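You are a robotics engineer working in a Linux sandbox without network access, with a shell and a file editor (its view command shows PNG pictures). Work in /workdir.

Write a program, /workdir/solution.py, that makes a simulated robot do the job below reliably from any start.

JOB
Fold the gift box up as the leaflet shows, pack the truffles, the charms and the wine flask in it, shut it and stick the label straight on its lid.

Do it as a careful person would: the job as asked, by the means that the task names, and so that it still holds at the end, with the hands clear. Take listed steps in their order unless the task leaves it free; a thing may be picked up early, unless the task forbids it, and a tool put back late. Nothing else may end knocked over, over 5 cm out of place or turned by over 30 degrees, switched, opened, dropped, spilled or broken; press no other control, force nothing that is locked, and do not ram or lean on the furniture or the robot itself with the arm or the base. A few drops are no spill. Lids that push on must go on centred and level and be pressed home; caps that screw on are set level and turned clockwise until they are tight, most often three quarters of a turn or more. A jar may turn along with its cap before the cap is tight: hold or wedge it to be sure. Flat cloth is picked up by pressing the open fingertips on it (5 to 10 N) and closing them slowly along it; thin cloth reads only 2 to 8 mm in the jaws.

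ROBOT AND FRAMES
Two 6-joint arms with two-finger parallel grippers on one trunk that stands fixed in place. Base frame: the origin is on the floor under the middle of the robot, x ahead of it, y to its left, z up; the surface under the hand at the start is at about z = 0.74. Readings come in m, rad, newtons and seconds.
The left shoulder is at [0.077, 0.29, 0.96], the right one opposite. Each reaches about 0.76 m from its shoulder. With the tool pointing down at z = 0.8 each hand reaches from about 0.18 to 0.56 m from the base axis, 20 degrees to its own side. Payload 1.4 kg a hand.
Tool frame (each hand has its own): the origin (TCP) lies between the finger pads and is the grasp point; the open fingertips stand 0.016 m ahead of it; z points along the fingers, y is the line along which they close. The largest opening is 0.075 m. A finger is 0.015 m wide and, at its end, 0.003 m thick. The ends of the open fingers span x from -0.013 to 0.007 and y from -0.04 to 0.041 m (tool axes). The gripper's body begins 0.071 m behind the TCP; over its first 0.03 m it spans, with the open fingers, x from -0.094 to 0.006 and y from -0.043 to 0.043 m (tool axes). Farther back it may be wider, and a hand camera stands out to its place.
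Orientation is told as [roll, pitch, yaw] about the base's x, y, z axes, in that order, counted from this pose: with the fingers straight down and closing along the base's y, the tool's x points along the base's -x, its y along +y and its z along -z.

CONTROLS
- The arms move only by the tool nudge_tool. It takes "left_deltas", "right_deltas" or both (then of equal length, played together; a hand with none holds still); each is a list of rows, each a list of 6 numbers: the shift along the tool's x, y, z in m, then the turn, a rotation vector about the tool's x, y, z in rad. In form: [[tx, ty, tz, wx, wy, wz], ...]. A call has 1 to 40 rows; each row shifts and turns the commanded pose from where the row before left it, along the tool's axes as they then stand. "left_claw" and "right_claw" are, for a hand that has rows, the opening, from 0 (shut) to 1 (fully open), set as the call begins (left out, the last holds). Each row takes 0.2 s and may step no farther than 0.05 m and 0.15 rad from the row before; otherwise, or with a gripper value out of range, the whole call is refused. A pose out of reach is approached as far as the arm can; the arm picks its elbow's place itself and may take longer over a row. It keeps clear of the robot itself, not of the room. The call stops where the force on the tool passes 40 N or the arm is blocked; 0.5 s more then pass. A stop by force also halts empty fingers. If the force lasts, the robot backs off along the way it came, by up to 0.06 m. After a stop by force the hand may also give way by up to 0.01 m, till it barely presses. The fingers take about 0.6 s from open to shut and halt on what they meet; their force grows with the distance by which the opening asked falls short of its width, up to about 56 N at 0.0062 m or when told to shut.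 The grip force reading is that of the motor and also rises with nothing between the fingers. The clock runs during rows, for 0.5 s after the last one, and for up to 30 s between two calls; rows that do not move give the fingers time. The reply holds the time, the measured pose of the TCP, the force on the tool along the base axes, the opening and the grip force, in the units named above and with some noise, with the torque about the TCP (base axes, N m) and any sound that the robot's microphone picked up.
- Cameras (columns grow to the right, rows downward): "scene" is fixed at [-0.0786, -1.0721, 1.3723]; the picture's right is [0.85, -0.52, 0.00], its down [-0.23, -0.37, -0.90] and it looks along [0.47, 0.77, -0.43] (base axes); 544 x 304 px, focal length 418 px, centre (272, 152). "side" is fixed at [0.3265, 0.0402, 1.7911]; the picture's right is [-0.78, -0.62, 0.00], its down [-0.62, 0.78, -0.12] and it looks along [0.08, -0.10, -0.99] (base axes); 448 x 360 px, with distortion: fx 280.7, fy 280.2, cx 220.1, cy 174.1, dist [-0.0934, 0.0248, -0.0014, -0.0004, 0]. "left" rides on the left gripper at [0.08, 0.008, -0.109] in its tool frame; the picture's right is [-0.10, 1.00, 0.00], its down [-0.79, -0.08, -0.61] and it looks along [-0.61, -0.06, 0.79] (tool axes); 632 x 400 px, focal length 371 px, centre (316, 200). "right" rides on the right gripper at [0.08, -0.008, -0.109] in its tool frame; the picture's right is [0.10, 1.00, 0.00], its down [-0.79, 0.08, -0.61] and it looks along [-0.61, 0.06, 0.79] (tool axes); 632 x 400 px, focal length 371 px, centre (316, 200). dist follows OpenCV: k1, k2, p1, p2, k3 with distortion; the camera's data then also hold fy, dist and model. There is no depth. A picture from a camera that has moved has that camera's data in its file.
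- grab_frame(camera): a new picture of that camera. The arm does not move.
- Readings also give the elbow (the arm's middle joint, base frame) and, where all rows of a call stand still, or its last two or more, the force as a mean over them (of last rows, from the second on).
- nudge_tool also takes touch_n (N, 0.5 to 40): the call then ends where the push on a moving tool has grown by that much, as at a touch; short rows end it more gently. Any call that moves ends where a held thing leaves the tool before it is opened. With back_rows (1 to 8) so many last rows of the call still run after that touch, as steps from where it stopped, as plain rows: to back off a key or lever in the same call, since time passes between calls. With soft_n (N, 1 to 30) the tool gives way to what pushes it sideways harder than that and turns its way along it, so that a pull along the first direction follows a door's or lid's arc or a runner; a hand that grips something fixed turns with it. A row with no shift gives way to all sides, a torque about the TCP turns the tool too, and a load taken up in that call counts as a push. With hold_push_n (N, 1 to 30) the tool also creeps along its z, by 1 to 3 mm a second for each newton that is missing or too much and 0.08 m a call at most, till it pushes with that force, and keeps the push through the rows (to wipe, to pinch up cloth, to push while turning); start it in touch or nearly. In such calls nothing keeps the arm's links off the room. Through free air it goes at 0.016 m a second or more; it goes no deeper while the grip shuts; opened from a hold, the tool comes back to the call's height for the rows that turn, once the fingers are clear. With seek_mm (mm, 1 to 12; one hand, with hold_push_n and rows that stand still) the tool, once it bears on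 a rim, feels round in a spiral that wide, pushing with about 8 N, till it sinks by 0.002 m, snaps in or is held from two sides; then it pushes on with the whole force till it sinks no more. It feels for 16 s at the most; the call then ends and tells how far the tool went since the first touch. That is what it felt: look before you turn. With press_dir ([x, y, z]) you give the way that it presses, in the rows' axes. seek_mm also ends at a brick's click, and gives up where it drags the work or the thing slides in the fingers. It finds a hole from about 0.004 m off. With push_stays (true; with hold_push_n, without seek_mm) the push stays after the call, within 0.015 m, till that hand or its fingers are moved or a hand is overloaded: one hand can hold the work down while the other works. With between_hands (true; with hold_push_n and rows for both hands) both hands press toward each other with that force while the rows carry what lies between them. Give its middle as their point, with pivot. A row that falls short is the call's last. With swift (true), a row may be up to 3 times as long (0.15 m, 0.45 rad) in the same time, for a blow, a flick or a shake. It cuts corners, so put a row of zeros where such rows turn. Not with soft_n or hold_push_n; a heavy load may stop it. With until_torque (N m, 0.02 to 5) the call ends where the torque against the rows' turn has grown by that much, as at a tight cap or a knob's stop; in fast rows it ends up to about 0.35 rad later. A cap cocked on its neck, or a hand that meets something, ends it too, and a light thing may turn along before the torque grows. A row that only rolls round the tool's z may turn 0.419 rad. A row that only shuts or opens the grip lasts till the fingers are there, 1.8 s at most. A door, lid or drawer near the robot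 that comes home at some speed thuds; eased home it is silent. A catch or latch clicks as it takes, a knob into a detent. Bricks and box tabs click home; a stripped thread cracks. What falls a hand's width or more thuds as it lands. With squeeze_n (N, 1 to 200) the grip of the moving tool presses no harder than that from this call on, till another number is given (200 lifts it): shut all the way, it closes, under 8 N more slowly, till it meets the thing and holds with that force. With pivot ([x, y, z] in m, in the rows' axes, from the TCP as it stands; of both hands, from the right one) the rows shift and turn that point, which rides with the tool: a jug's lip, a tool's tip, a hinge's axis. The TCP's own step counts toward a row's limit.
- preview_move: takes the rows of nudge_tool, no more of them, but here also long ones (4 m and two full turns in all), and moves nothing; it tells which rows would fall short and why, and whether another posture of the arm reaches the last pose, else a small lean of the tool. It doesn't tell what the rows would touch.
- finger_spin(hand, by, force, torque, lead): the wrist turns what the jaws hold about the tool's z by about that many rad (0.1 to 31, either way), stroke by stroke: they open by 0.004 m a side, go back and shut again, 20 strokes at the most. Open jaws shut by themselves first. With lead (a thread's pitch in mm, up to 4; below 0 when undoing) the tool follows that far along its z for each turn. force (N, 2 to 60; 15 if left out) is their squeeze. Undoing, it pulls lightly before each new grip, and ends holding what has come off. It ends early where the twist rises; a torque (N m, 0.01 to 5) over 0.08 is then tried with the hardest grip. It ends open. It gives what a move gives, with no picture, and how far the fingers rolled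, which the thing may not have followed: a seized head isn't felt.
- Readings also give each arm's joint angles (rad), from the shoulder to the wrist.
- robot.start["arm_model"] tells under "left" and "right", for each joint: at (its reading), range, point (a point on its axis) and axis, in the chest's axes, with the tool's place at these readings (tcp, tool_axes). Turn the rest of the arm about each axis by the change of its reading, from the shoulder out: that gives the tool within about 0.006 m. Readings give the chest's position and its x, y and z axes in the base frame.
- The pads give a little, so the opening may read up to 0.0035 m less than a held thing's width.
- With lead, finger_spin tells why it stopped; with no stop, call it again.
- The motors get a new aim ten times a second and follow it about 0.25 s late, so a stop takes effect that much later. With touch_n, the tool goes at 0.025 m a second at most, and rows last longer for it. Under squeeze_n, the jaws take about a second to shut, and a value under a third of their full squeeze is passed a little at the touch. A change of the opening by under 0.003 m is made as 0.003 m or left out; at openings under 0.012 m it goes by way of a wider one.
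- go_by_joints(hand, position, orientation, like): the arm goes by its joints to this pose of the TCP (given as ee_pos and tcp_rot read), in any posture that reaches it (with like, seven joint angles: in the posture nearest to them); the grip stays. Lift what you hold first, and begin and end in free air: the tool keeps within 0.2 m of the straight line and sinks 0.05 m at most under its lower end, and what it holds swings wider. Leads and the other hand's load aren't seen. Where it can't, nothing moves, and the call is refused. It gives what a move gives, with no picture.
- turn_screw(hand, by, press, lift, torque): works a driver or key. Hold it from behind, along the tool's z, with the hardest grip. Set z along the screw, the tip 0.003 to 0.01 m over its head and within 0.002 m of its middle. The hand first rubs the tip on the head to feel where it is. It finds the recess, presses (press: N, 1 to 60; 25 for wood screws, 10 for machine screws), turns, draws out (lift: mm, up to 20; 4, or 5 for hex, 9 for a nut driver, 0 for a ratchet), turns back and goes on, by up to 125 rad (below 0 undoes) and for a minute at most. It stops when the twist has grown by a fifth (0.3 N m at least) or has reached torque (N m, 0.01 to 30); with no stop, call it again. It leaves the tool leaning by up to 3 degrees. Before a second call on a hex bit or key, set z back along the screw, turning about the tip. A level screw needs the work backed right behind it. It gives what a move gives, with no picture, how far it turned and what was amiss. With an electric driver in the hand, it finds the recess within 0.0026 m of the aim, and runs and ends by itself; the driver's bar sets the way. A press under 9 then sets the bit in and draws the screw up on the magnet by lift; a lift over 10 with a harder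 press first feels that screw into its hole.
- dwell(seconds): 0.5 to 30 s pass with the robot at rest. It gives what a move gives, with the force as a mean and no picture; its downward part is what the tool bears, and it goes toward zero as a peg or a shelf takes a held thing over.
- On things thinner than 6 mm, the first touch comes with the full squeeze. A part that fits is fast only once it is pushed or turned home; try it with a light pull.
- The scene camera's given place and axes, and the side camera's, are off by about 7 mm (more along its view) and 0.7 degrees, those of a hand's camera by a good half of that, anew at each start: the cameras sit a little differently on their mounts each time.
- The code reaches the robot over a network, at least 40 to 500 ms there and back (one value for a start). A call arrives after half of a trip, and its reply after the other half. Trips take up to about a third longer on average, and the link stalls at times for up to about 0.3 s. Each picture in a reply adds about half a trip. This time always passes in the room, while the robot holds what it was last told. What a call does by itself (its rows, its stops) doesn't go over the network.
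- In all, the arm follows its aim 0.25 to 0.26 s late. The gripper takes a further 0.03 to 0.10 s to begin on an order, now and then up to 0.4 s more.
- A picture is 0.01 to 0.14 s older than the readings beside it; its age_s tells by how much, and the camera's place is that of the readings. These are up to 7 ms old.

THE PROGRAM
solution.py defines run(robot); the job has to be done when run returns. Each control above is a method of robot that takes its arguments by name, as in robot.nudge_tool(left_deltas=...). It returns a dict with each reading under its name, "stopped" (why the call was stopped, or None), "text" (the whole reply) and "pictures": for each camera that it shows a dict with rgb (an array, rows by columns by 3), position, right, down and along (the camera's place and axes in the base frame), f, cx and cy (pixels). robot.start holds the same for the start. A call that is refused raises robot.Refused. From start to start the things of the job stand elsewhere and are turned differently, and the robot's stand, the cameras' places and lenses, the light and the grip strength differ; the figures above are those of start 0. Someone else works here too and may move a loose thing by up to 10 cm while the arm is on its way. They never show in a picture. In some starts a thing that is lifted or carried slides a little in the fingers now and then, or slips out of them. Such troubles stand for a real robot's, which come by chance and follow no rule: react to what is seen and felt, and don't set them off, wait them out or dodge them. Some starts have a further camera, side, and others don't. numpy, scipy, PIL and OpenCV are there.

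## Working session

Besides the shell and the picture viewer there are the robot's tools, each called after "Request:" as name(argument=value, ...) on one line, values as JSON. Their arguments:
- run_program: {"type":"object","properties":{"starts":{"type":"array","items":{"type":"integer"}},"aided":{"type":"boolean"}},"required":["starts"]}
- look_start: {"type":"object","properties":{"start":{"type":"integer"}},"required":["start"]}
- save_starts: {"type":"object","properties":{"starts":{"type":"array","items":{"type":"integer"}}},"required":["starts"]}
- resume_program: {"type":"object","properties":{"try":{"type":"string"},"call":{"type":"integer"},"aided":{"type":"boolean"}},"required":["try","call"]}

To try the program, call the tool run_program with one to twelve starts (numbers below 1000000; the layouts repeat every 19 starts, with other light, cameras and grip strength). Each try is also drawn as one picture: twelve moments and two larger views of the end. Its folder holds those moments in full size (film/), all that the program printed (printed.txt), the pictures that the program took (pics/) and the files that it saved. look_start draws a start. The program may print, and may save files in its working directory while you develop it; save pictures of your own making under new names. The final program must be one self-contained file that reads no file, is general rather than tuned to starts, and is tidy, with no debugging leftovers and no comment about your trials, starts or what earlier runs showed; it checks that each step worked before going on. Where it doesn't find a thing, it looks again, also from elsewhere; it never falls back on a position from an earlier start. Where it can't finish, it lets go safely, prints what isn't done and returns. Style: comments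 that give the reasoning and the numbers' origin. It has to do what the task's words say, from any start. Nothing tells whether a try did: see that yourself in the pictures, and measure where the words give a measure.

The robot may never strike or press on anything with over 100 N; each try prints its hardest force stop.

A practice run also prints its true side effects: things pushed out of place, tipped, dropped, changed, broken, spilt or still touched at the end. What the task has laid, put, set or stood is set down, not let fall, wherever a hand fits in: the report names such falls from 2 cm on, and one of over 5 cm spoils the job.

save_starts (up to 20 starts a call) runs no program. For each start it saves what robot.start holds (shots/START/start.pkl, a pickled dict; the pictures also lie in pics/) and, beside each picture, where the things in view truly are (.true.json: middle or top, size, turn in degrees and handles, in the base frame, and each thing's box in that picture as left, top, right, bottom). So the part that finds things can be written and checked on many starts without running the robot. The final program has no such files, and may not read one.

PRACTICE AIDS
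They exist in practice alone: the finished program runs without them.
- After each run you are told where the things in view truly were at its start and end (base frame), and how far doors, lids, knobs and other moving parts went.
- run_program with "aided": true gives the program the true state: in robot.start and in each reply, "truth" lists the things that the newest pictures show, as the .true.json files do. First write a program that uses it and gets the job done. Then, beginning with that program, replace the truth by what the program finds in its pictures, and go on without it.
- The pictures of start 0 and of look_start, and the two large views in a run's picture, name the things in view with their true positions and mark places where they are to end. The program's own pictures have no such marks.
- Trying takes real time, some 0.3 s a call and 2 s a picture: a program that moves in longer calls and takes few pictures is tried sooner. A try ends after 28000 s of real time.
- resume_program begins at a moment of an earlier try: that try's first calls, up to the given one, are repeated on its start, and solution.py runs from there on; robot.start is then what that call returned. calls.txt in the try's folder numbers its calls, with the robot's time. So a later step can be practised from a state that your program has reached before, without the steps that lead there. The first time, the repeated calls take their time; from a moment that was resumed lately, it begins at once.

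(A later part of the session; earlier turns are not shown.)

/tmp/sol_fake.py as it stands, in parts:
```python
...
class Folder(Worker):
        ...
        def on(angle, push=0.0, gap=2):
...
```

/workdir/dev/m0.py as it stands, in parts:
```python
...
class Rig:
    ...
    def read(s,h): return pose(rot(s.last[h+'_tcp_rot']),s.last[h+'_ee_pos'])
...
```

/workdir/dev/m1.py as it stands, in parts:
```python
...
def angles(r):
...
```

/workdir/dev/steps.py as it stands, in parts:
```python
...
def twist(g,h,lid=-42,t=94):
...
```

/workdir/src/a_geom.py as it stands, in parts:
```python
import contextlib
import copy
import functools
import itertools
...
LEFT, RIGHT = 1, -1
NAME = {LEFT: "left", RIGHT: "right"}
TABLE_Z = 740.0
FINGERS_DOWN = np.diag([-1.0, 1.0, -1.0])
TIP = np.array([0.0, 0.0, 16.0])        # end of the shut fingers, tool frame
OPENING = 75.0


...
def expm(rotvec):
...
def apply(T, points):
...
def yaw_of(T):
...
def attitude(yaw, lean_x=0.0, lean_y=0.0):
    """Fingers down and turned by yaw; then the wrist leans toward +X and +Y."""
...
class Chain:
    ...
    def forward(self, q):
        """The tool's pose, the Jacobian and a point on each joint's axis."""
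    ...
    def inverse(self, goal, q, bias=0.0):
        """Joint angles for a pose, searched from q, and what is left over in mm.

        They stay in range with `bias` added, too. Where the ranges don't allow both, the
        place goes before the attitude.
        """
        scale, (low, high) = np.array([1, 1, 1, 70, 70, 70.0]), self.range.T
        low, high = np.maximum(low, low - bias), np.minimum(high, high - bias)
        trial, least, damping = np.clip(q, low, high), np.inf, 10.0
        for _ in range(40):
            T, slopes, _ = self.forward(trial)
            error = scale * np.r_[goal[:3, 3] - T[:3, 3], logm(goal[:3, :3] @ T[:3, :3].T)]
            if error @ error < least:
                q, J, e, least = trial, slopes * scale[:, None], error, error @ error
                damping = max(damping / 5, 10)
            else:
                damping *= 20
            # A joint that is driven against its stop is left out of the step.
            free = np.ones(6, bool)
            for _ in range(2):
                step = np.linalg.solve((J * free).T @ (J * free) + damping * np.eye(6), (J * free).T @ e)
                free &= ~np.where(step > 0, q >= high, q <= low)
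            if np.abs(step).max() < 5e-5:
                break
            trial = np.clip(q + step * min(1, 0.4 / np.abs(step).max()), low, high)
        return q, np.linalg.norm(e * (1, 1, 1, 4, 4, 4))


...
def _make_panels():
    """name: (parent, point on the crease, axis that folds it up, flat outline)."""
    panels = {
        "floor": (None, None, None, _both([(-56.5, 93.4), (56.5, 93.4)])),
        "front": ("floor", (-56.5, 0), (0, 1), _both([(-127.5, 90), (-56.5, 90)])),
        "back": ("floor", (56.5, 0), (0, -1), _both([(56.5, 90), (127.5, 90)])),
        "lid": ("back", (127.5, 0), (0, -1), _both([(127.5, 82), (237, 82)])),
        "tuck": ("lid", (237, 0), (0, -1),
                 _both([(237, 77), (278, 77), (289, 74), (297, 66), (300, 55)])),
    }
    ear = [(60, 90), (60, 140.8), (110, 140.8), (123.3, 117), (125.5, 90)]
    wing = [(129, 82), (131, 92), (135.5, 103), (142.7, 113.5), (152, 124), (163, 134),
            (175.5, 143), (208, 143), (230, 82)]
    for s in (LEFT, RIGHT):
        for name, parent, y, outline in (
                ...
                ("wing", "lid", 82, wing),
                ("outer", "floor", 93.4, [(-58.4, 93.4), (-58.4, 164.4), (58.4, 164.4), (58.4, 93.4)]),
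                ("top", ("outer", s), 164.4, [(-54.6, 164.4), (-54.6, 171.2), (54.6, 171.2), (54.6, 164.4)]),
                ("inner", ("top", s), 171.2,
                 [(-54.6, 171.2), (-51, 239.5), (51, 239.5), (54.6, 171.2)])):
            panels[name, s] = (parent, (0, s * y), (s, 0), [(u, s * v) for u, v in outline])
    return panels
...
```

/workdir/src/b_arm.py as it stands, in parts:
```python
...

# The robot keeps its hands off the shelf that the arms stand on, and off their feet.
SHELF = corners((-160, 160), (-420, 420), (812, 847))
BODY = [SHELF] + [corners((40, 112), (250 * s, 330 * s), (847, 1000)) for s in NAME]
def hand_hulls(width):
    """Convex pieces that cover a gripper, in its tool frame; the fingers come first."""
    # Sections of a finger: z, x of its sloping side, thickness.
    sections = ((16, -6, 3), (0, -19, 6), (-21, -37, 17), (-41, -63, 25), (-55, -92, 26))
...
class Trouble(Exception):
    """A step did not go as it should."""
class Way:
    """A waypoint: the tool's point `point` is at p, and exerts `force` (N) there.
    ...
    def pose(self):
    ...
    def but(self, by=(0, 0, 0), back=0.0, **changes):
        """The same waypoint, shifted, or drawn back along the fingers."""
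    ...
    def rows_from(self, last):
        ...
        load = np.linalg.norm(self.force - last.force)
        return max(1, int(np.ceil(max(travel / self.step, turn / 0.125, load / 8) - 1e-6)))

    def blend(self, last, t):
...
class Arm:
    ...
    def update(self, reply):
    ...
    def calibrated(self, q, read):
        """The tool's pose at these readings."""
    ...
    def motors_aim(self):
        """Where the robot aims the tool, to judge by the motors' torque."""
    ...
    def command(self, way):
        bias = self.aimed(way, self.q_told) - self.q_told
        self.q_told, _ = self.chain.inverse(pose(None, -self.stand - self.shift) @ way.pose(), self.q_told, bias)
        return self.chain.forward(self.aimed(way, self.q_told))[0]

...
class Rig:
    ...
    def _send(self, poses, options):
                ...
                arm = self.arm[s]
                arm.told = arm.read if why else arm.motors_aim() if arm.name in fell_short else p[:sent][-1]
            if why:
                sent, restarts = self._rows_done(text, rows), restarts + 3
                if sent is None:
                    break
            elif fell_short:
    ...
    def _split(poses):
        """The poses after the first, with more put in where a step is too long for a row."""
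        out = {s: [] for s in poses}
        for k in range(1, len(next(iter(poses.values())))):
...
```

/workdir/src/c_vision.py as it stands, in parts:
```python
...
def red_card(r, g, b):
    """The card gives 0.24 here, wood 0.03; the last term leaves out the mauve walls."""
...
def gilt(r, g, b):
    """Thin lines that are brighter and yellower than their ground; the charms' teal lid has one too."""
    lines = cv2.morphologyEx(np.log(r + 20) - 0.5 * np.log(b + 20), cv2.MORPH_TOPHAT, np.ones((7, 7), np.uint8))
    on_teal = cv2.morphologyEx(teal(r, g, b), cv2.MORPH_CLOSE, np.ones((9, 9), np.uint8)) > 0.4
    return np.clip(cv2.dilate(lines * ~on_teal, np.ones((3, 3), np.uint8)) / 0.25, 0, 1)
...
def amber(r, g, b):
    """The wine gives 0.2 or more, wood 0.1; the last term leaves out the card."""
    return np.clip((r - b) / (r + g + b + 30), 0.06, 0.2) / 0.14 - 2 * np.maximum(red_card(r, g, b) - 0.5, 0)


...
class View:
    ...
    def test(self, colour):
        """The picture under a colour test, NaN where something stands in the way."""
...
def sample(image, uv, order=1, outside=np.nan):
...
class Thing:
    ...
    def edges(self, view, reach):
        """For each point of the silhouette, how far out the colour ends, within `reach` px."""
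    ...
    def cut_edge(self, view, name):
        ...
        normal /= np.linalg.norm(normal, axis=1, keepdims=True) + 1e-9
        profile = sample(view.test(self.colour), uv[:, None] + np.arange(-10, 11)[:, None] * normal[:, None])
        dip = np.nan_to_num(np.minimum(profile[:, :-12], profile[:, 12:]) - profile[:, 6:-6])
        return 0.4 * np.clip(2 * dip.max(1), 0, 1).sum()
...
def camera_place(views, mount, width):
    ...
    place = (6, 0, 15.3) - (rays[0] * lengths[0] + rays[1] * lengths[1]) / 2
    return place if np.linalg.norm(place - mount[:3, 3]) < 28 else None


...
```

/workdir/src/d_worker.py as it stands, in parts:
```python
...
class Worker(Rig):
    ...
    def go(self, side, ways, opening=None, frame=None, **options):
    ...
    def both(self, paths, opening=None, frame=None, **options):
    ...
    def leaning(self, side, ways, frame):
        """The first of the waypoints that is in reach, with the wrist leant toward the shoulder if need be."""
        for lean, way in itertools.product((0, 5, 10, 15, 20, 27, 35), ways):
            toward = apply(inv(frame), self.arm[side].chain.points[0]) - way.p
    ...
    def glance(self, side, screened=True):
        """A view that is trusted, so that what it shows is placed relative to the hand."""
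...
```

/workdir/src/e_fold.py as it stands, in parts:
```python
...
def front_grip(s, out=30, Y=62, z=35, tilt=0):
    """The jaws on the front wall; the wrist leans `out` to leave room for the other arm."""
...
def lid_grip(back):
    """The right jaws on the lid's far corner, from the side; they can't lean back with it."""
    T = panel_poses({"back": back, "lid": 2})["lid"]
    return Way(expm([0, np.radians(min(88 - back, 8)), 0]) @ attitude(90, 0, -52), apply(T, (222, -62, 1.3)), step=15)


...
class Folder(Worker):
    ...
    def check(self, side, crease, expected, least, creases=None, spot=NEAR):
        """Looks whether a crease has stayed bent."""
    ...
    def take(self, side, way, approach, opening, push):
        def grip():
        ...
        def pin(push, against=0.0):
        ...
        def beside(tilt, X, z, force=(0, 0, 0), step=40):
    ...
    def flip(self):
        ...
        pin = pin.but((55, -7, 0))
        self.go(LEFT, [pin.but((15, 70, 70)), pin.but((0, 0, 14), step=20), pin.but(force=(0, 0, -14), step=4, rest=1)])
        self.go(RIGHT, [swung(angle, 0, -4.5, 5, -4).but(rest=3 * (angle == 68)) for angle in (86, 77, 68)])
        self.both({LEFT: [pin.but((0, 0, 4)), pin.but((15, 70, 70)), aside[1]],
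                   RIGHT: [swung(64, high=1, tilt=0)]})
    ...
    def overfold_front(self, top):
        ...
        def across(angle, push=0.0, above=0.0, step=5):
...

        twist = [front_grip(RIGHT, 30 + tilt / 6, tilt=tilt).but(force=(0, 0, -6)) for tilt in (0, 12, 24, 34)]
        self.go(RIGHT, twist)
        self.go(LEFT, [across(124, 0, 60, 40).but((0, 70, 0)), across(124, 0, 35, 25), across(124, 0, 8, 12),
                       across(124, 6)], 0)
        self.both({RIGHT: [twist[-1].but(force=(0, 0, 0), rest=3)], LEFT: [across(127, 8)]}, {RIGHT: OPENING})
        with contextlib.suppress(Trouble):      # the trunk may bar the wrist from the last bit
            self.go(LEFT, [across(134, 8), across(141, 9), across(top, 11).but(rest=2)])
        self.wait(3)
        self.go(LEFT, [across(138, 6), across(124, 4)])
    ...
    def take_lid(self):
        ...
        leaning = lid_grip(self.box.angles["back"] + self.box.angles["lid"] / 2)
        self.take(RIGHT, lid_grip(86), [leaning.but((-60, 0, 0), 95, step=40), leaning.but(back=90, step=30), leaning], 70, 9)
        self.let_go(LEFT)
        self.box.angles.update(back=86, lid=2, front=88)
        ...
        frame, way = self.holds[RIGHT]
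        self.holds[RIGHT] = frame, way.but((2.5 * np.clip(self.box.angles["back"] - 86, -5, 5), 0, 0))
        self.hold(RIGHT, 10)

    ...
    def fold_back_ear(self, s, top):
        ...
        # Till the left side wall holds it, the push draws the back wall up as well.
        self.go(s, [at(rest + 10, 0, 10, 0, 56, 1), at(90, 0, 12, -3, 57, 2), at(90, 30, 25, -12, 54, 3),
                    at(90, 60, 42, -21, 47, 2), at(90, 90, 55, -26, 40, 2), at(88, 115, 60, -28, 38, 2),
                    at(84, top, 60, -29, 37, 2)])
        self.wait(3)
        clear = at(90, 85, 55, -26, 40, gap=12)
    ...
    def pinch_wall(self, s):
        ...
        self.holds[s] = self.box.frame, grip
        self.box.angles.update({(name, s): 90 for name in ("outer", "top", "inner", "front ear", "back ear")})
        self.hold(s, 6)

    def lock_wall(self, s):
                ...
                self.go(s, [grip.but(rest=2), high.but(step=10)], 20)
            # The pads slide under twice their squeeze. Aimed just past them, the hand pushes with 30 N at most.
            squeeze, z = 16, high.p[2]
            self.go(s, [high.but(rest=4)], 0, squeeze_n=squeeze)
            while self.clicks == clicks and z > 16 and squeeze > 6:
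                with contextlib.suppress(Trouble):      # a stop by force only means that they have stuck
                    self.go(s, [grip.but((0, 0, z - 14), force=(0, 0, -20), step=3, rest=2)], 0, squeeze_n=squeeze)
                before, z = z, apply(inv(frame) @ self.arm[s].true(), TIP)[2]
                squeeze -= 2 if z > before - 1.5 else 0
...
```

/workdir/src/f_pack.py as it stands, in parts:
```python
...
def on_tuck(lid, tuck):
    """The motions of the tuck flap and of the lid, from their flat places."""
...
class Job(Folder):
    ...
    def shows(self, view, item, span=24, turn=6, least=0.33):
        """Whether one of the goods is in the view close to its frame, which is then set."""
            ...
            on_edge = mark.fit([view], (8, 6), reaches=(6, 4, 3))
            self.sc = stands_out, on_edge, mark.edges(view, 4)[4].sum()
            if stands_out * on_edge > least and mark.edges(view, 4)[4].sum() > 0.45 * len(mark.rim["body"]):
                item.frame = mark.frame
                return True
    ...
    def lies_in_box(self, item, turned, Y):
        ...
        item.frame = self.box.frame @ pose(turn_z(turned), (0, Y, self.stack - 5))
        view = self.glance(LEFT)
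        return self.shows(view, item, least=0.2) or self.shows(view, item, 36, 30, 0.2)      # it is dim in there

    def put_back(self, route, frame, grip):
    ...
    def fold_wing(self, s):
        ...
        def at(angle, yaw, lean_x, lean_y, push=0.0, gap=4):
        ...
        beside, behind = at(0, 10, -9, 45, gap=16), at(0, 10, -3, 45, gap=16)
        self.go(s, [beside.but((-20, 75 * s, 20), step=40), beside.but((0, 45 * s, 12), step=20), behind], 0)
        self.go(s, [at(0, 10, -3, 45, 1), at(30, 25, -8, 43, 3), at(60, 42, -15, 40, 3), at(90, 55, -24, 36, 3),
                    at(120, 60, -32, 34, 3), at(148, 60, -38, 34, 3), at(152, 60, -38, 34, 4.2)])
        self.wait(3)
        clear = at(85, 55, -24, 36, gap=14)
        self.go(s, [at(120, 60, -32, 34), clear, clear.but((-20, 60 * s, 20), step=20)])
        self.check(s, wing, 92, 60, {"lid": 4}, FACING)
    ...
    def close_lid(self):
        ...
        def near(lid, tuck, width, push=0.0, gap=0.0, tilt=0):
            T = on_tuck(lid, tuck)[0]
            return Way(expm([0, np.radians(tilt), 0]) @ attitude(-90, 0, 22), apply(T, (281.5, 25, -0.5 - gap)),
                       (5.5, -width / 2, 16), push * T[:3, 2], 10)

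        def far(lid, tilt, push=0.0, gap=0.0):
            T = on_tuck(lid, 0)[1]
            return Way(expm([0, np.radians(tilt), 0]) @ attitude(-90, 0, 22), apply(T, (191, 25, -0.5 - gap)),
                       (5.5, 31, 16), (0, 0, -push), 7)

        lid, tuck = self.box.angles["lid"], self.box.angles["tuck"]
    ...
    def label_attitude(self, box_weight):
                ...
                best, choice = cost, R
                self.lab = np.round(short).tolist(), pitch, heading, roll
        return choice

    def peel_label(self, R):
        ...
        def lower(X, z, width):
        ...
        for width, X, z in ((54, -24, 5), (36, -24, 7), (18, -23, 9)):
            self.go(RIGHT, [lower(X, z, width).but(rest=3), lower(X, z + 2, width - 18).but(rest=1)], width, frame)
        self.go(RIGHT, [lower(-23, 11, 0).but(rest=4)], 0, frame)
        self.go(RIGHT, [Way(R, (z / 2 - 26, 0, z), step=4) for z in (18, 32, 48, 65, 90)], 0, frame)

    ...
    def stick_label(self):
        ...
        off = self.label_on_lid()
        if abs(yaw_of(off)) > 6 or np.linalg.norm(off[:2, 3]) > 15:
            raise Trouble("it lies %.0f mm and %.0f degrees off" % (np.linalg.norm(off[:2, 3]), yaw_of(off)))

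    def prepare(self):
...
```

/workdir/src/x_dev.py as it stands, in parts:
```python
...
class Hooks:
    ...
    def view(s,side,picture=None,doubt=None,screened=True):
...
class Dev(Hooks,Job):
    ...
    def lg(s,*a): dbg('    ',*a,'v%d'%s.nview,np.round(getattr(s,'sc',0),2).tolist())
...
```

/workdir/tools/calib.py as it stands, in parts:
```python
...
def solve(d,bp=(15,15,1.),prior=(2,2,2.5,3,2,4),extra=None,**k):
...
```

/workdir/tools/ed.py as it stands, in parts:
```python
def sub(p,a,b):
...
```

```bash
cd /workdir; cat src/x_dev.py dev/j1.py tools/mk.sh tools/t.sh
```

```text
import pickle,sys,io,time
np.set_printoptions(precision=1,floatmode='fixed',suppress=True,linewidth=170)
LOG=open('dbg.txt','w')
def dbg(*a): print(*a,file=LOG,flush=True)
SHORT={'front wall':('F','front'),'back wall':('B','back'),'lid':('L','lid'),'tuck flap':('T','tuck')}
for s_ in NAME:
    for n_,k_,p_ in(('front ear','fe','front ear'),('back ear','be','back ear'),('outer wall','o','outer'),('wall top','t','top'),('inner wall','i','inner'),('lid wing','w','wing')): SHORT[NAME[s_]+' '+n_]=(NAME[s_][0]+k_,(p_,s_))
CODE={v[1]:v[0] for v in SHORT.values()}
def xyy(T): return np.array([T[0,3],T[1,3],yaw_of(T)])
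def tframe(t,z=TABLE_Z): return planar(t['centre'][0]*1e3,t['centre'][1]*1e3,(t['yaw']+270)%360-180,z)
class _P(pickle.Pickler):
    def persistent_id(s,o):
        if (isinstance(o,type) or type(o).__name__=='function') and globals().get(getattr(o,'__name__',None)) is o: return o.__name__
def dump(o,f): _P(open(f,'wb')).dump(o)
def undump(f,G=None):
    class U(pickle.Unpickler):
        def persistent_load(s,n): return (G or globals())[n]
    return U(open(f,'rb')).load()
def jpg(p): return dict(p,rgb=cv2.imencode('.png',np.asarray(p['rgb']))[1])
Arm.stand=np.zeros(3);Worker.retries=0
class Hooks:
    base=0;nview=0;keep=True
    def init_dev(s): s.truth={};s.note(s.robot.start)
    def note(s,r):
        for t in r.get('truth') or []: s.truth[t['name']]=dict(t,seen=r.get('time_s'))
        s.now=r.get('time_s') or getattr(s,'now',0)
    def tang(s): return {SHORT[n[9:]][1]:t['now'] for n,t in s.truth.items() if n[9:] in SHORT}
    def ttext(s):
        old={SHORT[n[9:]][1] for n,t in s.truth.items() if n[9:] in SHORT and (t['seen'] or 0)<s.now-.01};o=['%s%s%.0f'%(CODE[k],'=~'[k in old],v) for k,v in s.tang().items() if abs(v)>1.9];t=s.truth.get('gift box')
        if 'back' in old and t:
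            for h in NAME:
                e=s.truth.get('gift box %s back ear'%NAME[h])
                if e and ('back ear',h) not in old:
                    p=apply(inv(tframe(t)),1e3*np.array(e['centre']));B=np.arange(30,100,.5);o.append('b=%.0f'%B[np.abs(56.5+36.2*cosd(B)-25.4*sind(e['now'])*sind(B)-p[0]).argmin()]);break
        return ' '.join(sorted(o))+(' box(%.0f %.0f y%.0f t%.0f)'%(*xyy(tframe(t)),t['tilt']) if t else '')
    def call(s,tool,**k):
        r=super().call(tool,**k);s.reply=r;s.note(r)
        ex=[l for l in r['text'].split('\n') if l and not l.startswith(('left_','right_','chest','time_s','left joints','right joints','stops so far'))]
        if ex and tool!='grab_frame': dbg('   !!',' '.join(ex).replace('out of reach, approached as far as the arm can','')[:200])
        return r
    def view(s,side,picture=None,doubt=None,screened=True):
        name=NAME.get(side,'scene')
        if not picture: r=s.robot.grab_frame(camera=name);s.note(r);picture=r['pictures'][name]
        if s.keep: s.nview+=1;dump(dict(side=side,pic=jpg(picture),state=s.state(),tag=getattr(s,'stage','')),'view%03d.pkl'%s.nview)
        return super().view(side,picture,doubt,screened)
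    def state(s): return {k:v for k,v in s.__dict__.items() if k not in('robot','reply','watch','split','snap')}
    def save(s,name):
        dump(s.state(),name+'.pkl');dbg('SAVED',name,'call',s.base+s.robot._n-1,'t=%.0f'%s.now)

def sh(a):
    return ' '.join('LR'[x<0] if x in(1,-1) and isinstance(x,int) else x if isinstance(x,str) else CODE.get(x,'') if isinstance(x,tuple) and isinstance(x[0],str) else '' for x in a if not isinstance(x,(dict,np.ndarray,Way,Thing,list)) and not callable(x))
def traced(name):
    def f(s,*a,**k):
        if 'both' in s.__dict__: return getattr(super(Dev,s),name)(*a,**k)
        old=getattr(s,'stage','');s.stage=name;c=s.base+s.robot._n-1
        if s.keep: dump(s.state(),'c%d.pkl'%c)
        try: r=getattr(super(Dev,s),name)(*a,**k)
        except Trouble as t: dbg('%.0f c%d'%(s.now,c),name,sh(a),'TROUBLE',t,'|',s.ttext());raise
        finally: s.stage=old
        if name not in s.quiet: dbg('%.0f c%d'%(s.now,c),name,sh(a),'|',s.ttext())
        return r
    return f
class Dev(Hooks,Job):
    quiet=()
    def __init__(s,robot,state=None,base=0):
        if state:
            s.__dict__.update(undump('/workdir/runs/'+state+'.pkl'));s.robot=robot;s.base=base;s.note(robot.start)
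        else: Job.__init__(s,robot);s.init_dev()
    def err(s,thing,name,mod=360,turn=0):
        t=s.truth.get(name)
        if not t: return ''
        e=xyy(thing.frame)-xyy(tframe(t));e[2]=(e[2]+turn+mod/2)%mod-mod/2;return '%s e(%.1f %.1f y%.1f)'%(name[-5:],*e)
    def aerr(s):
        T=s.tang();return ' '.join('%s%+.0f'%(CODE[k],s.box.angles.get(k,0)-v) for k,v in T.items() if abs(s.box.angles.get(k,0)-v)>2.5)
    def look(s,side,*a,**k):
        r=super().look(side,*a,**k);dbg('    look','LR'[side<0],'v%d q%.2f'%(s.nview-1,getattr(s,'q_',0)),s.err(s.box,'gift box')[5:],s.aerr(),'sh',s.arm[side].shift);return r
    watch=()
    split=();snap=False
    def play(s,paths,*a,**k):
        if s.stage in s.split and len(paths)==1 and len(next(iter(paths.values())))>1:
            (h,W),=paths.items()
            for w in W:
                r=s.play({h:[w]},*a,**k)
                if r: break
            return r
        r=super().play(paths,*a,**k)
        if s.stage in s.watch:
            o=[]
            for h in paths:
                A=s.arm[h];F=inv(s.frame(h));o.append('%s %s>%s F%s w%.0f'%('LR'[h<0],apply(F,A.way.p).round().astype(int),apply(F@A.true(),A.way.point).round().astype(int),A.felt.round().astype(int),A.width))
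            if s.snap: s.view(next(iter(paths)));o.append('v%d'%s.nview)
            dbg('      c%d'%(s.base+s.robot._n-1),*o,'|',s.ttext())
        return r
    stage=''
    def settle(s,side,way,frame,opening=None):
        a=s.arm[side];s.go(side,[way.but(rest=SETTLE)],opening,frame);d=np.linalg.norm(a.read[:3,3]-a.told[:3,3])
        if d>2.5: dbg('    settle off %.1f'%d)
        if d>4: a.rebase(a.read)
    def match(s,views,*a):
        r=super().match(views,*a);s.q_=np.concatenate([s.box.edges(v,3)[4] for v in views]).mean() if hasattr(views[0],'T') else 1
        if not r: dbg('    nomatch v%d %.2f'%(s.nview-1,s.q_))
        return r
    def calibrate(s):
        super().calibrate();dbg('%.0f cal'%s.now,s.err(s.box,'gift box'),*[np.r_[np.degrees(a.offsets[3:]),a.stand] for a in s.arm.values()],'w%.1f'%s.worst)
    def solve_errors(s,*a): s.worst=super().solve_errors(*a);return s.worst
    def survey(s):
        super().survey();dbg('%.0f survey'%s.now,s.err(s.tray,'gift tray',180),s.err(s.feeder,'label feeder',90))
    def find_item(s,item):
        r=super().find_item(item);n=[k for k,v in s.goods.items() if v is item][0];dbg('    item v%d'%s.nview,s.err(item,n,180,90*(n=='wine flask')));return r
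    def lg(s,*a): dbg('    ',*a,'v%d'%s.nview,np.round(getattr(s,'sc',0),2).tolist())
    def has_moved(s,views):
        b=copy.copy(s.box);q=b.fit([copy.copy(v) for v in views],(8,3),reaches=(8,6,4,3,3));r=super().has_moved(views)
        if r or q<.85: dbg('    moved',r,'v%d %.2f'%(s.nview,q),(xyy(b.frame)-xyy(s.box.frame)).round())
        return r
    def label_on_lid(s):
        r=super().label_on_lid();t=s.truth.get('label');dbg('    onlid v%d'%s.nview,xyy(r),'true',xyy(inv(tframe(s.truth['gift box']))@tframe(t)) if t else '');return r
    def lies_in_box(s,*a):
        r=super().lies_in_box(*a);s.lg('inbox',r);return r
    def aim_label(s,R):
        r=super().aim_label(R);s.lg('aimed',s.lab,xyy(inv(s.box.frame@LABEL_PLACE)@r));return r
    def find_label(s):
        super().find_label();dbg('    label v%d'%s.nview,s.err(s.label,'label',180),'sh',s.arm[-1].shift)
    def main(s,first=0,last=99):
        for k,(what,step) in list(enumerate(s.steps()))[first:last+1]:
            try: step()
            except (Trouble,s.robot.Refused) as t: print('STOP',what,t);dbg('STOP',what,t);return False
            s.save('s%d'%(k+1))
        if last>=99: s.stand_back()
        dbg('END',s.ttext(),*[(n,t['centre'],t['yaw'],t['tilt']) for n,t in s.truth.items() if n in('truffles','charms','wine flask','label')]);return True
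for n_ in 'make_room lift_front flip fold_back_ear fold_front_ear raise_flap pinch_wall overfold_front set_front take_lid roll_wall lock_wall seat_wall carry pack_item fold_wing fold_tuck close_lid peel_label lay_label press_label'.split(): setattr(Dev,n_,traced(n_))

def run(robot):
    g=robot.g=Dev(robot);g.watch=();g.main()
#!/bin/sh
# mk.sh experiment.py  -> solution.py
cd /workdir; cat src/[a-w]_*.py src/x_dev.py "$@" > solution.py; python3 -m py_compile solution.py
#!/bin/sh
# troubles of a batch: tools/t.sh 116
for d in /workdir/runs/$1_*; do echo "== $(basename $d)"; grep -a "TROUBLE\|!!\|STOP\|nomatch\|moved\|inbox False\|onlid\|make_room" $d/dbg.txt | grep -av "!! heard: click, click$\|!! heard: click$" | sed 's/(the readings are.*//; s/the force on the tool passed its limit at//; s/|.*box(/| box(/' | cut -c1-${2:-150}; done
```

```bash
cd /workdir; cp -r src old/src_run128; awk 'length>108{print FILENAME":"FNR": "length}' src/[a-w]_*.py; awk '{print length}' src/[a-w]_*.py | sort -n | awk '{a[int($1/10)*10]++}END{for(k in a)print k,a[k]}' | sort -n | tail -5; which pyflakes flake8 pycodestyle; cat tools/ed.py; grep -n -i "trial\|earlier\|run\b\|runs\b\|start " src/[a-w]_*.py | cut -c1-150
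```

```text
src/a_geom.py:168: 109
src/b_arm.py:110: 110
src/b_arm.py:143: 113
src/c_vision.py:34: 112
src/c_vision.py:49: 109
src/c_vision.py:336: 109
src/d_worker.py:69: 111
src/e_fold.py:28: 118
src/e_fold.py:255: 120
src/e_fold.py:275: 111
src/e_fold.py:277: 109
src/e_fold.py:279: 110
src/e_fold.py:313: 126
src/e_fold.py:335: 109
src/e_fold.py:422: 110
src/e_fold.py:437: 112
src/e_fold.py:442: 115
src/f_pack.py:105: 113
src/f_pack.py:182: 109
src/f_pack.py:183: 112
src/f_pack.py:216: 112
src/f_pack.py:221: 110
src/f_pack.py:321: 115
src/f_pack.py:399: 109
80 241
90 174
100 84
110 15
120 2
def sub(p,a,b):
    p='/workdir/'+p;s=open(p).read();assert s.count(a)==1,(p,s.count(a),a);open(p,'w').write(s.replace(a,b))
def between(p,a,b,new):
    p='/workdir/'+p;s=open(p).read();i=s.index(a);j=s.index(b,i);open(p,'w').write(s[:i]+new+s[j:])
src/a_geom.py:123:        trial, least, damping = np.clip(q, low, high), np.inf, 10.0
src/a_geom.py:125:            T, slopes, _ = self.forward(trial)
src/a_geom.py:128:                q, J, e, least = trial, slopes * scale[:, None], error, error @ error
src/a_geom.py:139:            trial = np.clip(q + step * min(1, 0.4 / np.abs(step).max()), low, high)
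src/b_arm.py:72:        start = apply(last.pose(), self.point)
src/b_arm.py:73:        return Way(last.R @ expm(t * logm(last.R.T @ self.R)), start + t * (self.p - start),
src/b_arm.py:110:        self.stand = at_start - (self.chain.forward(self.chain.at + self.offsets)[0] - self.chain.tool)[:3, 3]
src/b_arm.py:185:        Two paths run in step, waypoint by waypoint. `opening` = {side: mm} is set first.
src/c_vision.py:302:        best, start = -np.inf, self.frame
src/c_vision.py:304:            frame, score = start @ pose(turn_z(yaw)), 0
src/c_vision.py:400:    # Shadows are as dark as the truffles' box, but a gilt line runs round its lid.
src/d_worker.py:241:        # some degrees and the others hardly, yet at the start the tool is within a few mm.
src/d_worker.py:321:        start = np.array([preferred[0] + 15, self.box.frame[1, 3], preferred[2]])
src/d_worker.py:322:        simplex = start + np.vstack([(0, 0, 0), np.diag([25, 40, 8])])
src/e_fold.py:38:        """Runs a step, which checks its own result, till it has worked.
src/e_fold.py:149:            frame = planar(*((1 - t) * start + t * goal)[:2, 3], (1 - t) * yaw + t * yaw_of(goal))
src/g_run.py:3:def run(robot):which: no pyflakes in (/usr/local/sbin:/usr/local/bin:/usr/sbin:/usr/bin:/sbin:/bin)
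which: no flake8 in (/usr/local/sbin:/usr/local/bin:/usr/sbin:/usr/bin:/sbin:/bin)
which: no pycodestyle in (/usr/local/sbin:/usr/local/bin:/usr/sbin:/usr/bin:/sbin:/bin)
```

```bash
cd /workdir; cat > /tmp/e1.py <<'EOF'
from ed import *
A,B,C,D,E,F,G=['src/'+n for n in 'a_geom.py b_arm.py c_vision.py d_worker.py e_fold.py f_pack.py g_run.py'.split()]
sub(A,'''import contextlib
import copy
''','''"""Folds the gift box from its flat blank, packs the three goods, shuts it and labels it.

The order is the leaflet's: front and back walls up, ears in, side walls up and rolled in till
they click, goods in, wings and tuck flap in, lid shut, label on. One hand holds the light box
down while the other folds.

The box is modelled as panels on creases. Its place and the creases' angles are fitted to the
pictures before each step, and again after it as the step's check. The flat blank also serves
as the target against which the arms and their cameras are calibrated.

Sizes of the things were measured in pictures of them, and don't depend on where they stand.
Waypoints are points of the model's panels; the hand's attitude at each is one in which its
body clears the card and the other arm.
"""
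import contextlib
import copy
''')
s=open('/workdir/'+A).read().replace('trial','guess');open('/workdir/'+A,'w').write(s)
sub(A,'''TABLE_Z = 740.0
FINGERS_DOWN = np.diag([-1.0, 1.0, -1.0])
TIP = np.array([0.0, 0.0, 16.0])        # end of the shut fingers, tool frame
OPENING = 75.0
''','''# From the robot's description.
TABLE_Z = 740.0
FINGERS_DOWN = np.diag([-1.0, 1.0, -1.0])
TIP = np.array([0.0, 0.0, 16.0])        # end of the shut fingers, tool frame
OPENING = 75.0
''')
sub(A,'''        scale, (low, high) = np.array([1, 1, 1, 70, 70, 70.0]), self.range.T
''','''        scale, (low, high) = np.array([1, 1, 1, 70, 70, 70.0]), self.range.T    # 70 mm: a finger
''')
sub(A,'''                step = np.linalg.solve((J * free).T @ (J * free) + damping * np.eye(6), (J * free).T @ e)
''','''                step = np.linalg.solve((J * free).T @ (J * free) + damping * np.eye(6),
                                       (J * free).T @ e)
''')
sub(A,'''    """name: (parent, point on the crease, axis that folds it up, flat outline)."""
''','''    """name: (parent, point on the crease, axis that folds it up, flat outline).

    The floor is 113 by 187 and the walls are 71 high. A side flap makes a double wall: its
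    outer panel, a top 7 wide, and an inner panel whose tabs click into the floor.
    """
''')
sub(A,'''                ("outer", "floor", 93.4, [(-58.4, 93.4), (-58.4, 164.4), (58.4, 164.4), (58.4, 93.4)]),
                ("top", ("outer", s), 164.4, [(-54.6, 164.4), (-54.6, 171.2), (54.6, 171.2), (54.6, 164.4)]),
''','''                ("outer", "floor", 93.4,
                 [(-58.4, 93.4), (-58.4, 164.4), (58.4, 164.4), (58.4, 93.4)]),
                ("top", ("outer", s), 164.4,
                 [(-54.6, 164.4), (-54.6, 171.2), (54.6, 171.2), (54.6, 164.4)]),
''')
sub(B,'''# The robot keeps its hands off the shelf that the arms stand on, and off their feet.
''','''# The robot keeps its hands off the shelf that the arms stand on, and off their feet. These
# blocks bound the poses that preview_move refuses.
''')
sub(B,'''    """Convex pieces that cover a gripper, in its tool frame; the fingers come first."""
''','''    """Convex pieces that cover a gripper as pictured, in its tool frame; the fingers come first."""
''')
sub(B,'''        return max(1, int(np.ceil(max(travel / self.step, turn / 0.125, load / 8) - 1e-6)))
''','''        # A row may turn by 0.15 rad, and a push is built up by 8 N a row at most.
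        return max(1, int(np.ceil(max(travel / self.step, turn / 0.125, load / 8) - 1e-6)))
''')
sub(B,'''        self.stand = at_start - (self.chain.forward(self.chain.at + self.offsets)[0] - self.chain.tool)[:3, 3]
''','''        moved = self.chain.forward(self.chain.at + self.offsets)[0] - self.chain.tool
        self.stand = at_start - moved[:3, 3]
''')
sub(B,'''        self.q_told, _ = self.chain.inverse(pose(None, -self.stand - self.shift) @ way.pose(), self.q_told, bias)
''','''        goal = pose(None, -self.stand - self.shift) @ way.pose()
        self.q_told, _ = self.chain.inverse(goal, self.q_told, bias)
''')
sub(B,'''                arm.told = arm.read if why else arm.motors_aim() if arm.name in fell_short else p[:sent][-1]
''','''                if why:
                    arm.told = arm.read
                else:
                    arm.told = arm.motors_aim() if arm.name in fell_short else p[:sent][-1]
''')
sub(B,'''        """The poses after the first, with more put in where a step is too long for a row."""
''','''        """The poses after the first, with more put in where a step passes 50 mm or 0.15 rad."""
''')
sub(C,'''    lines = cv2.morphologyEx(np.log(r + 20) - 0.5 * np.log(b + 20), cv2.MORPH_TOPHAT, np.ones((7, 7), np.uint8))
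''','''    yellow = np.log(r + 20) - 0.5 * np.log(b + 20)
    lines = cv2.morphologyEx(yellow, cv2.MORPH_TOPHAT, np.ones((7, 7), np.uint8))
''')
sub(C,'''    return np.clip((r - b) / (r + g + b + 30), 0.06, 0.2) / 0.14 - 2 * np.maximum(red_card(r, g, b) - 0.5, 0)
''','''    return (np.clip((r - b) / (r + g + b + 30), 0.06, 0.2) / 0.14
            - 2 * np.maximum(red_card(r, g, b) - 0.5, 0))
''')
sub(C,'''        profile = sample(view.test(self.colour), uv[:, None] + np.arange(-10, 11)[:, None] * normal[:, None])
''','''        across = uv[:, None] + np.arange(-10, 11)[:, None] * normal[:, None]
        profile = sample(view.test(self.colour), across)
''')
sub(C,'''    return place if np.linalg.norm(place - mount[:3, 3]) < 28 else None
''','''    # Farther from its given place than a mount can be off, something else was taken for a finger.
    return place if np.linalg.norm(place - mount[:3, 3]) < 28 else None
''')
sub(D,'''        """The first of the waypoints that is in reach, with the wrist leant toward the shoulder if need be."""
''','''        """The first of the waypoints in reach, with the wrist leant toward the shoulder if need be."""
''')
sub(E,'''    return Way(expm([0, np.radians(min(88 - back, 8)), 0]) @ attitude(90, 0, -52), apply(T, (222, -62, 1.3)), step=15)
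''','''    R = expm([0, np.radians(min(88 - back, 8)), 0]) @ attitude(90, 0, -52)
    return Way(R, apply(T, (222, -62, 1.3)), step=15)
''')
sub(E,'''        self.go(LEFT, [pin.but((15, 70, 70)), pin.but((0, 0, 14), step=20), pin.but(force=(0, 0, -14), step=4, rest=1)])
''','''        self.go(LEFT, [pin.but((15, 70, 70)), pin.but((0, 0, 14), step=20),
                       pin.but(force=(0, 0, -14), step=4, rest=1)])
''')
sub(E,'''        twist = [front_grip(RIGHT, 30 + tilt / 6, tilt=tilt).but(force=(0, 0, -6)) for tilt in (0, 12, 24, 34)]
        self.go(RIGHT, twist)
        self.go(LEFT, [across(124, 0, 60, 40).but((0, 70, 0)), across(124, 0, 35, 25), across(124, 0, 8, 12),
                       across(124, 6)], 0)
        self.both({RIGHT: [twist[-1].but(force=(0, 0, 0), rest=3)], LEFT: [across(127, 8)]}, {RIGHT: OPENING})
''','''        twist = [front_grip(RIGHT, 30 + tilt / 6, tilt=tilt).but(force=(0, 0, -6))
                 for tilt in (0, 12, 24, 34)]
        self.go(RIGHT, twist)
        self.go(LEFT, [across(124, 0, 60, 40).but((0, 70, 0)), across(124, 0, 35, 25),
                       across(124, 0, 8, 12), across(124, 6)], 0)
        self.both({RIGHT: [twist[-1].but(force=(0, 0, 0), rest=3)], LEFT: [across(127, 8)]},
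                  {RIGHT: OPENING})
''')
sub(E,'''        self.take(RIGHT, lid_grip(86), [leaning.but((-60, 0, 0), 95, step=40), leaning.but(back=90, step=30), leaning], 70, 9)
''','''        approach = [leaning.but((-60, 0, 0), 95, step=40), leaning.but(back=90, step=30), leaning]
        self.take(RIGHT, lid_grip(86), approach, 70, 9)
''')
sub(E,'''        self.holds[RIGHT] = frame, way.but((2.5 * np.clip(self.box.angles["back"] - 86, -5, 5), 0, 0))
''','''        # The grip is 165 mm above the hinge, so some 2.5 mm make a degree.
        self.holds[RIGHT] = frame, way.but((2.5 * np.clip(self.box.angles["back"] - 86, -5, 5), 0, 0))
''')
sub(E,'''        self.go(s, [at(rest + 10, 0, 10, 0, 56, 1), at(90, 0, 12, -3, 57, 2), at(90, 30, 25, -12, 54, 3),
                    at(90, 60, 42, -21, 47, 2), at(90, 90, 55, -26, 40, 2), at(88, 115, 60, -28, 38, 2),
                    at(84, top, 60, -29, 37, 2)])
''','''        self.go(s, [at(rest + 10, 0, 10, 0, 56, 1), at(90, 0, 12, -3, 57, 2),
                    at(90, 30, 25, -12, 54, 3), at(90, 60, 42, -21, 47, 2), at(90, 90, 55, -26, 40, 2),
                    at(88, 115, 60, -28, 38, 2), at(84, top, 60, -29, 37, 2)])
''')
sub(E,'''        self.box.angles.update({(name, s): 90 for name in ("outer", "top", "inner", "front ear", "back ear")})
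''','''        for name in ("outer", "top", "inner", "front ear", "back ear"):
            self.box.angles[name, s] = 90
''')
sub(E,'''            # The pads slide under twice their squeeze. Aimed just past them, the hand pushes with 30 N at most.
''','''            # The pads slide under twice their squeeze. Aimed just past them, the hand pushes
            # with 30 N at most.
''')
sub(E,'''                    self.go(s, [grip.but((0, 0, z - 14), force=(0, 0, -20), step=3, rest=2)], 0, squeeze_n=squeeze)
''','''                    lower = grip.but((0, 0, z - 14), force=(0, 0, -20), step=3, rest=2)
                    self.go(s, [lower], 0, squeeze_n=squeeze)
''')
sub(F,'''            self.sc = stands_out, on_edge, mark.edges(view, 4)[4].sum()
            if stands_out * on_edge > least and mark.edges(view, 4)[4].sum() > 0.45 * len(mark.rim["body"]):
''','''            outlined = mark.edges(view, 4)[4].sum() / len(mark.rim["body"])
            if stands_out * on_edge > least and outlined > 0.45:
''')
sub(F,'''        view = self.glance(LEFT)
        return self.shows(view, item, least=0.2) or self.shows(view, item, 36, 30, 0.2)      # it is dim in there
''','''        view = self.glance(LEFT)        # it is dim in there, so less contrast has to do
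        return self.shows(view, item, least=0.2) or self.shows(view, item, 36, 30, 0.2)
''')
sub(F,'''        self.go(s, [beside.but((-20, 75 * s, 20), step=40), beside.but((0, 45 * s, 12), step=20), behind], 0)
        self.go(s, [at(0, 10, -3, 45, 1), at(30, 25, -8, 43, 3), at(60, 42, -15, 40, 3), at(90, 55, -24, 36, 3),
                    at(120, 60, -32, 34, 3), at(148, 60, -38, 34, 3), at(152, 60, -38, 34, 4.2)])
''','''        self.go(s, [beside.but((-20, 75 * s, 20), step=40), beside.but((0, 45 * s, 12), step=20),
                    behind], 0)
        self.go(s, [at(0, 10, -3, 45, 1), at(30, 25, -8, 43, 3), at(60, 42, -15, 40, 3),
                    at(90, 55, -24, 36, 3), at(120, 60, -32, 34, 3), at(148, 60, -38, 34, 3),
                    at(152, 60, -38, 34, 4.2)])
''')
sub(F,'''            T = on_tuck(lid, tuck)[0]
            return Way(expm([0, np.radians(tilt), 0]) @ attitude(-90, 0, 22), apply(T, (281.5, 25, -0.5 - gap)),
                       (5.5, -width / 2, 16), push * T[:3, 2], 10)
''','''            T, R = on_tuck(lid, tuck)[0], expm([0, np.radians(tilt), 0]) @ attitude(-90, 0, 22)
            return Way(R, apply(T, (281.5, 25, -0.5 - gap)), (5.5, -width / 2, 16), push * T[:3, 2], 10)
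''')
sub(F,'''            T = on_tuck(lid, 0)[1]
            return Way(expm([0, np.radians(tilt), 0]) @ attitude(-90, 0, 22), apply(T, (191, 25, -0.5 - gap)),
                       (5.5, 31, 16), (0, 0, -push), 7)
''','''            T, R = on_tuck(lid, 0)[1], expm([0, np.radians(tilt), 0]) @ attitude(-90, 0, 22)
            return Way(R, apply(T, (191, 25, -0.5 - gap)), (5.5, 31, 16), (0, 0, -push), 7)
''')
sub(F,'''                self.lab = np.round(short).tolist(), pitch, heading, roll
''','')
sub(F,'''            self.go(RIGHT, [lower(X, z, width).but(rest=3), lower(X, z + 2, width - 18).but(rest=1)], width, frame)
''','''            self.go(RIGHT, [lower(X, z, width).but(rest=3), lower(X, z + 2, width - 18).but(rest=1)],
                    width, frame)
''')
sub(F,'''        if abs(yaw_of(off)) > 6 or np.linalg.norm(off[:2, 3]) > 15:
            raise Trouble("it lies %.0f mm and %.0f degrees off" % (np.linalg.norm(off[:2, 3]), yaw_of(off)))
''','''        shifted, turned = np.linalg.norm(off[:2, 3]), abs(yaw_of(off))
        if shifted > 15 or turned > 6:      # more would strike the eye
            raise Trouble("it lies %.0f mm and %.0f degrees off" % (shifted, turned))
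''')
sub('src/x_dev.py',"s.lg('aimed',s.lab,","s.lg('aimed',")
EOF
PYTHONPATH=tools python3 /tmp/e1.py; awk 'length>104{print FILENAME":"FNR": "$0}' src/[a-w]_*.py
```

```text
src/c_vision.py:41:     """The truffles' lid is half as bright as the tray at most. So are shadows, but they bear no gilt."""
src/c_vision.py:310:                     values = sample(view.test(self.colour), view.project(apply(frame, points) + shifts), 0)
src/c_vision.py:314:                 scatter = np.sqrt(np.nansum((values - means[1][:, None]) ** 2, 1) / np.maximum(count, 1))
src/c_vision.py:366:     rows, columns = np.nonzero(labels == 1 + np.bincount(labels[-8:].ravel(), minlength=count)[1:].argmax())
src/d_worker.py:127:         view.T, view.pivot = pose(None, self.arm[side].shift) @ view.T, view.pivot + self.arm[side].shift
src/d_worker.py:143:             ways = [Way(attitude(yaw * side, 0, lean * side), (X + ahead, side * (Y + 15 * k), Z + 30 * k))
src/d_worker.py:235:                 T, seen = self.arm[s].calibrated(q, read), self.box.frame @ camera @ inv(self.arm[s].mount)
src/e_fold.py:142:         for lean in (4, 8, 12, 16):     # the nearer hand turns its flat side to the shelf, and leans off it
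src/e_fold.py:155:         self.both({h: [corner(h, 0, 0, 3).but(rest=3), corner(h, 6, 1, step=5), corner(h, 10, 15, step=7),
src/e_fold.py:258:         self.go(RIGHT, [swung(angle, 0, -4.5, 5, -4).but(rest=3 * (angle == 68)) for angle in (86, 77, 68)])
src/e_fold.py:289:         self.go(LEFT, [across(124, 0, 8), across(124, 0, 35, 15), across(124, 0, 60, 30).but((0, 70, 0))])
src/e_fold.py:337:             return Way(attitude(yaw * s, lean_x, lean_y * s), p, force=push * 38 / lever * normal, step=7)
src/e_fold.py:341:         self.go(s, [behind.but((-10, 80 * s, 70), step=40), behind.but((0, 30 * s, 16), step=20), behind], 0)
src/e_fold.py:413:         self.go(s, [stick(45, 200, 40).but(step=40), stick(under - 2, 170, 40), stick(under, 128, 40)], 0)
src/e_fold.py:439:                 with contextlib.suppress(Trouble):      # the wrists come close, though this one leans out
src/e_fold.py:449:                 with contextlib.suppress(Trouble):      # a stop by force only means that they have stuck
src/f_pack.py:79:         for centre, turn in ((tray, yaw - 90), (tray - (0, 40, 0), yaw - 80), (between, -90), (tray, -10),
src/f_pack.py:179:             return Way(attitude(yaw * s, lean_x, lean_y * s), p, force=push * 48 / lever * normal, step=9)
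src/f_pack.py:214:         """One finger keeps the tuck flap in past the front wall, while the other brings the lid down."""
src/f_pack.py:332:         hanging = pose(pitch, tip + 29 * pitch[:, 0])       # it droops by 2 degrees; 11 mm are in the jaws
src/f_pack.py:357:                 + [Way(R, (0.53 * z - 35, 0, z), step=4, rest=1) for z in (50, 44, 34, 20, 6)], frame=frame)
```

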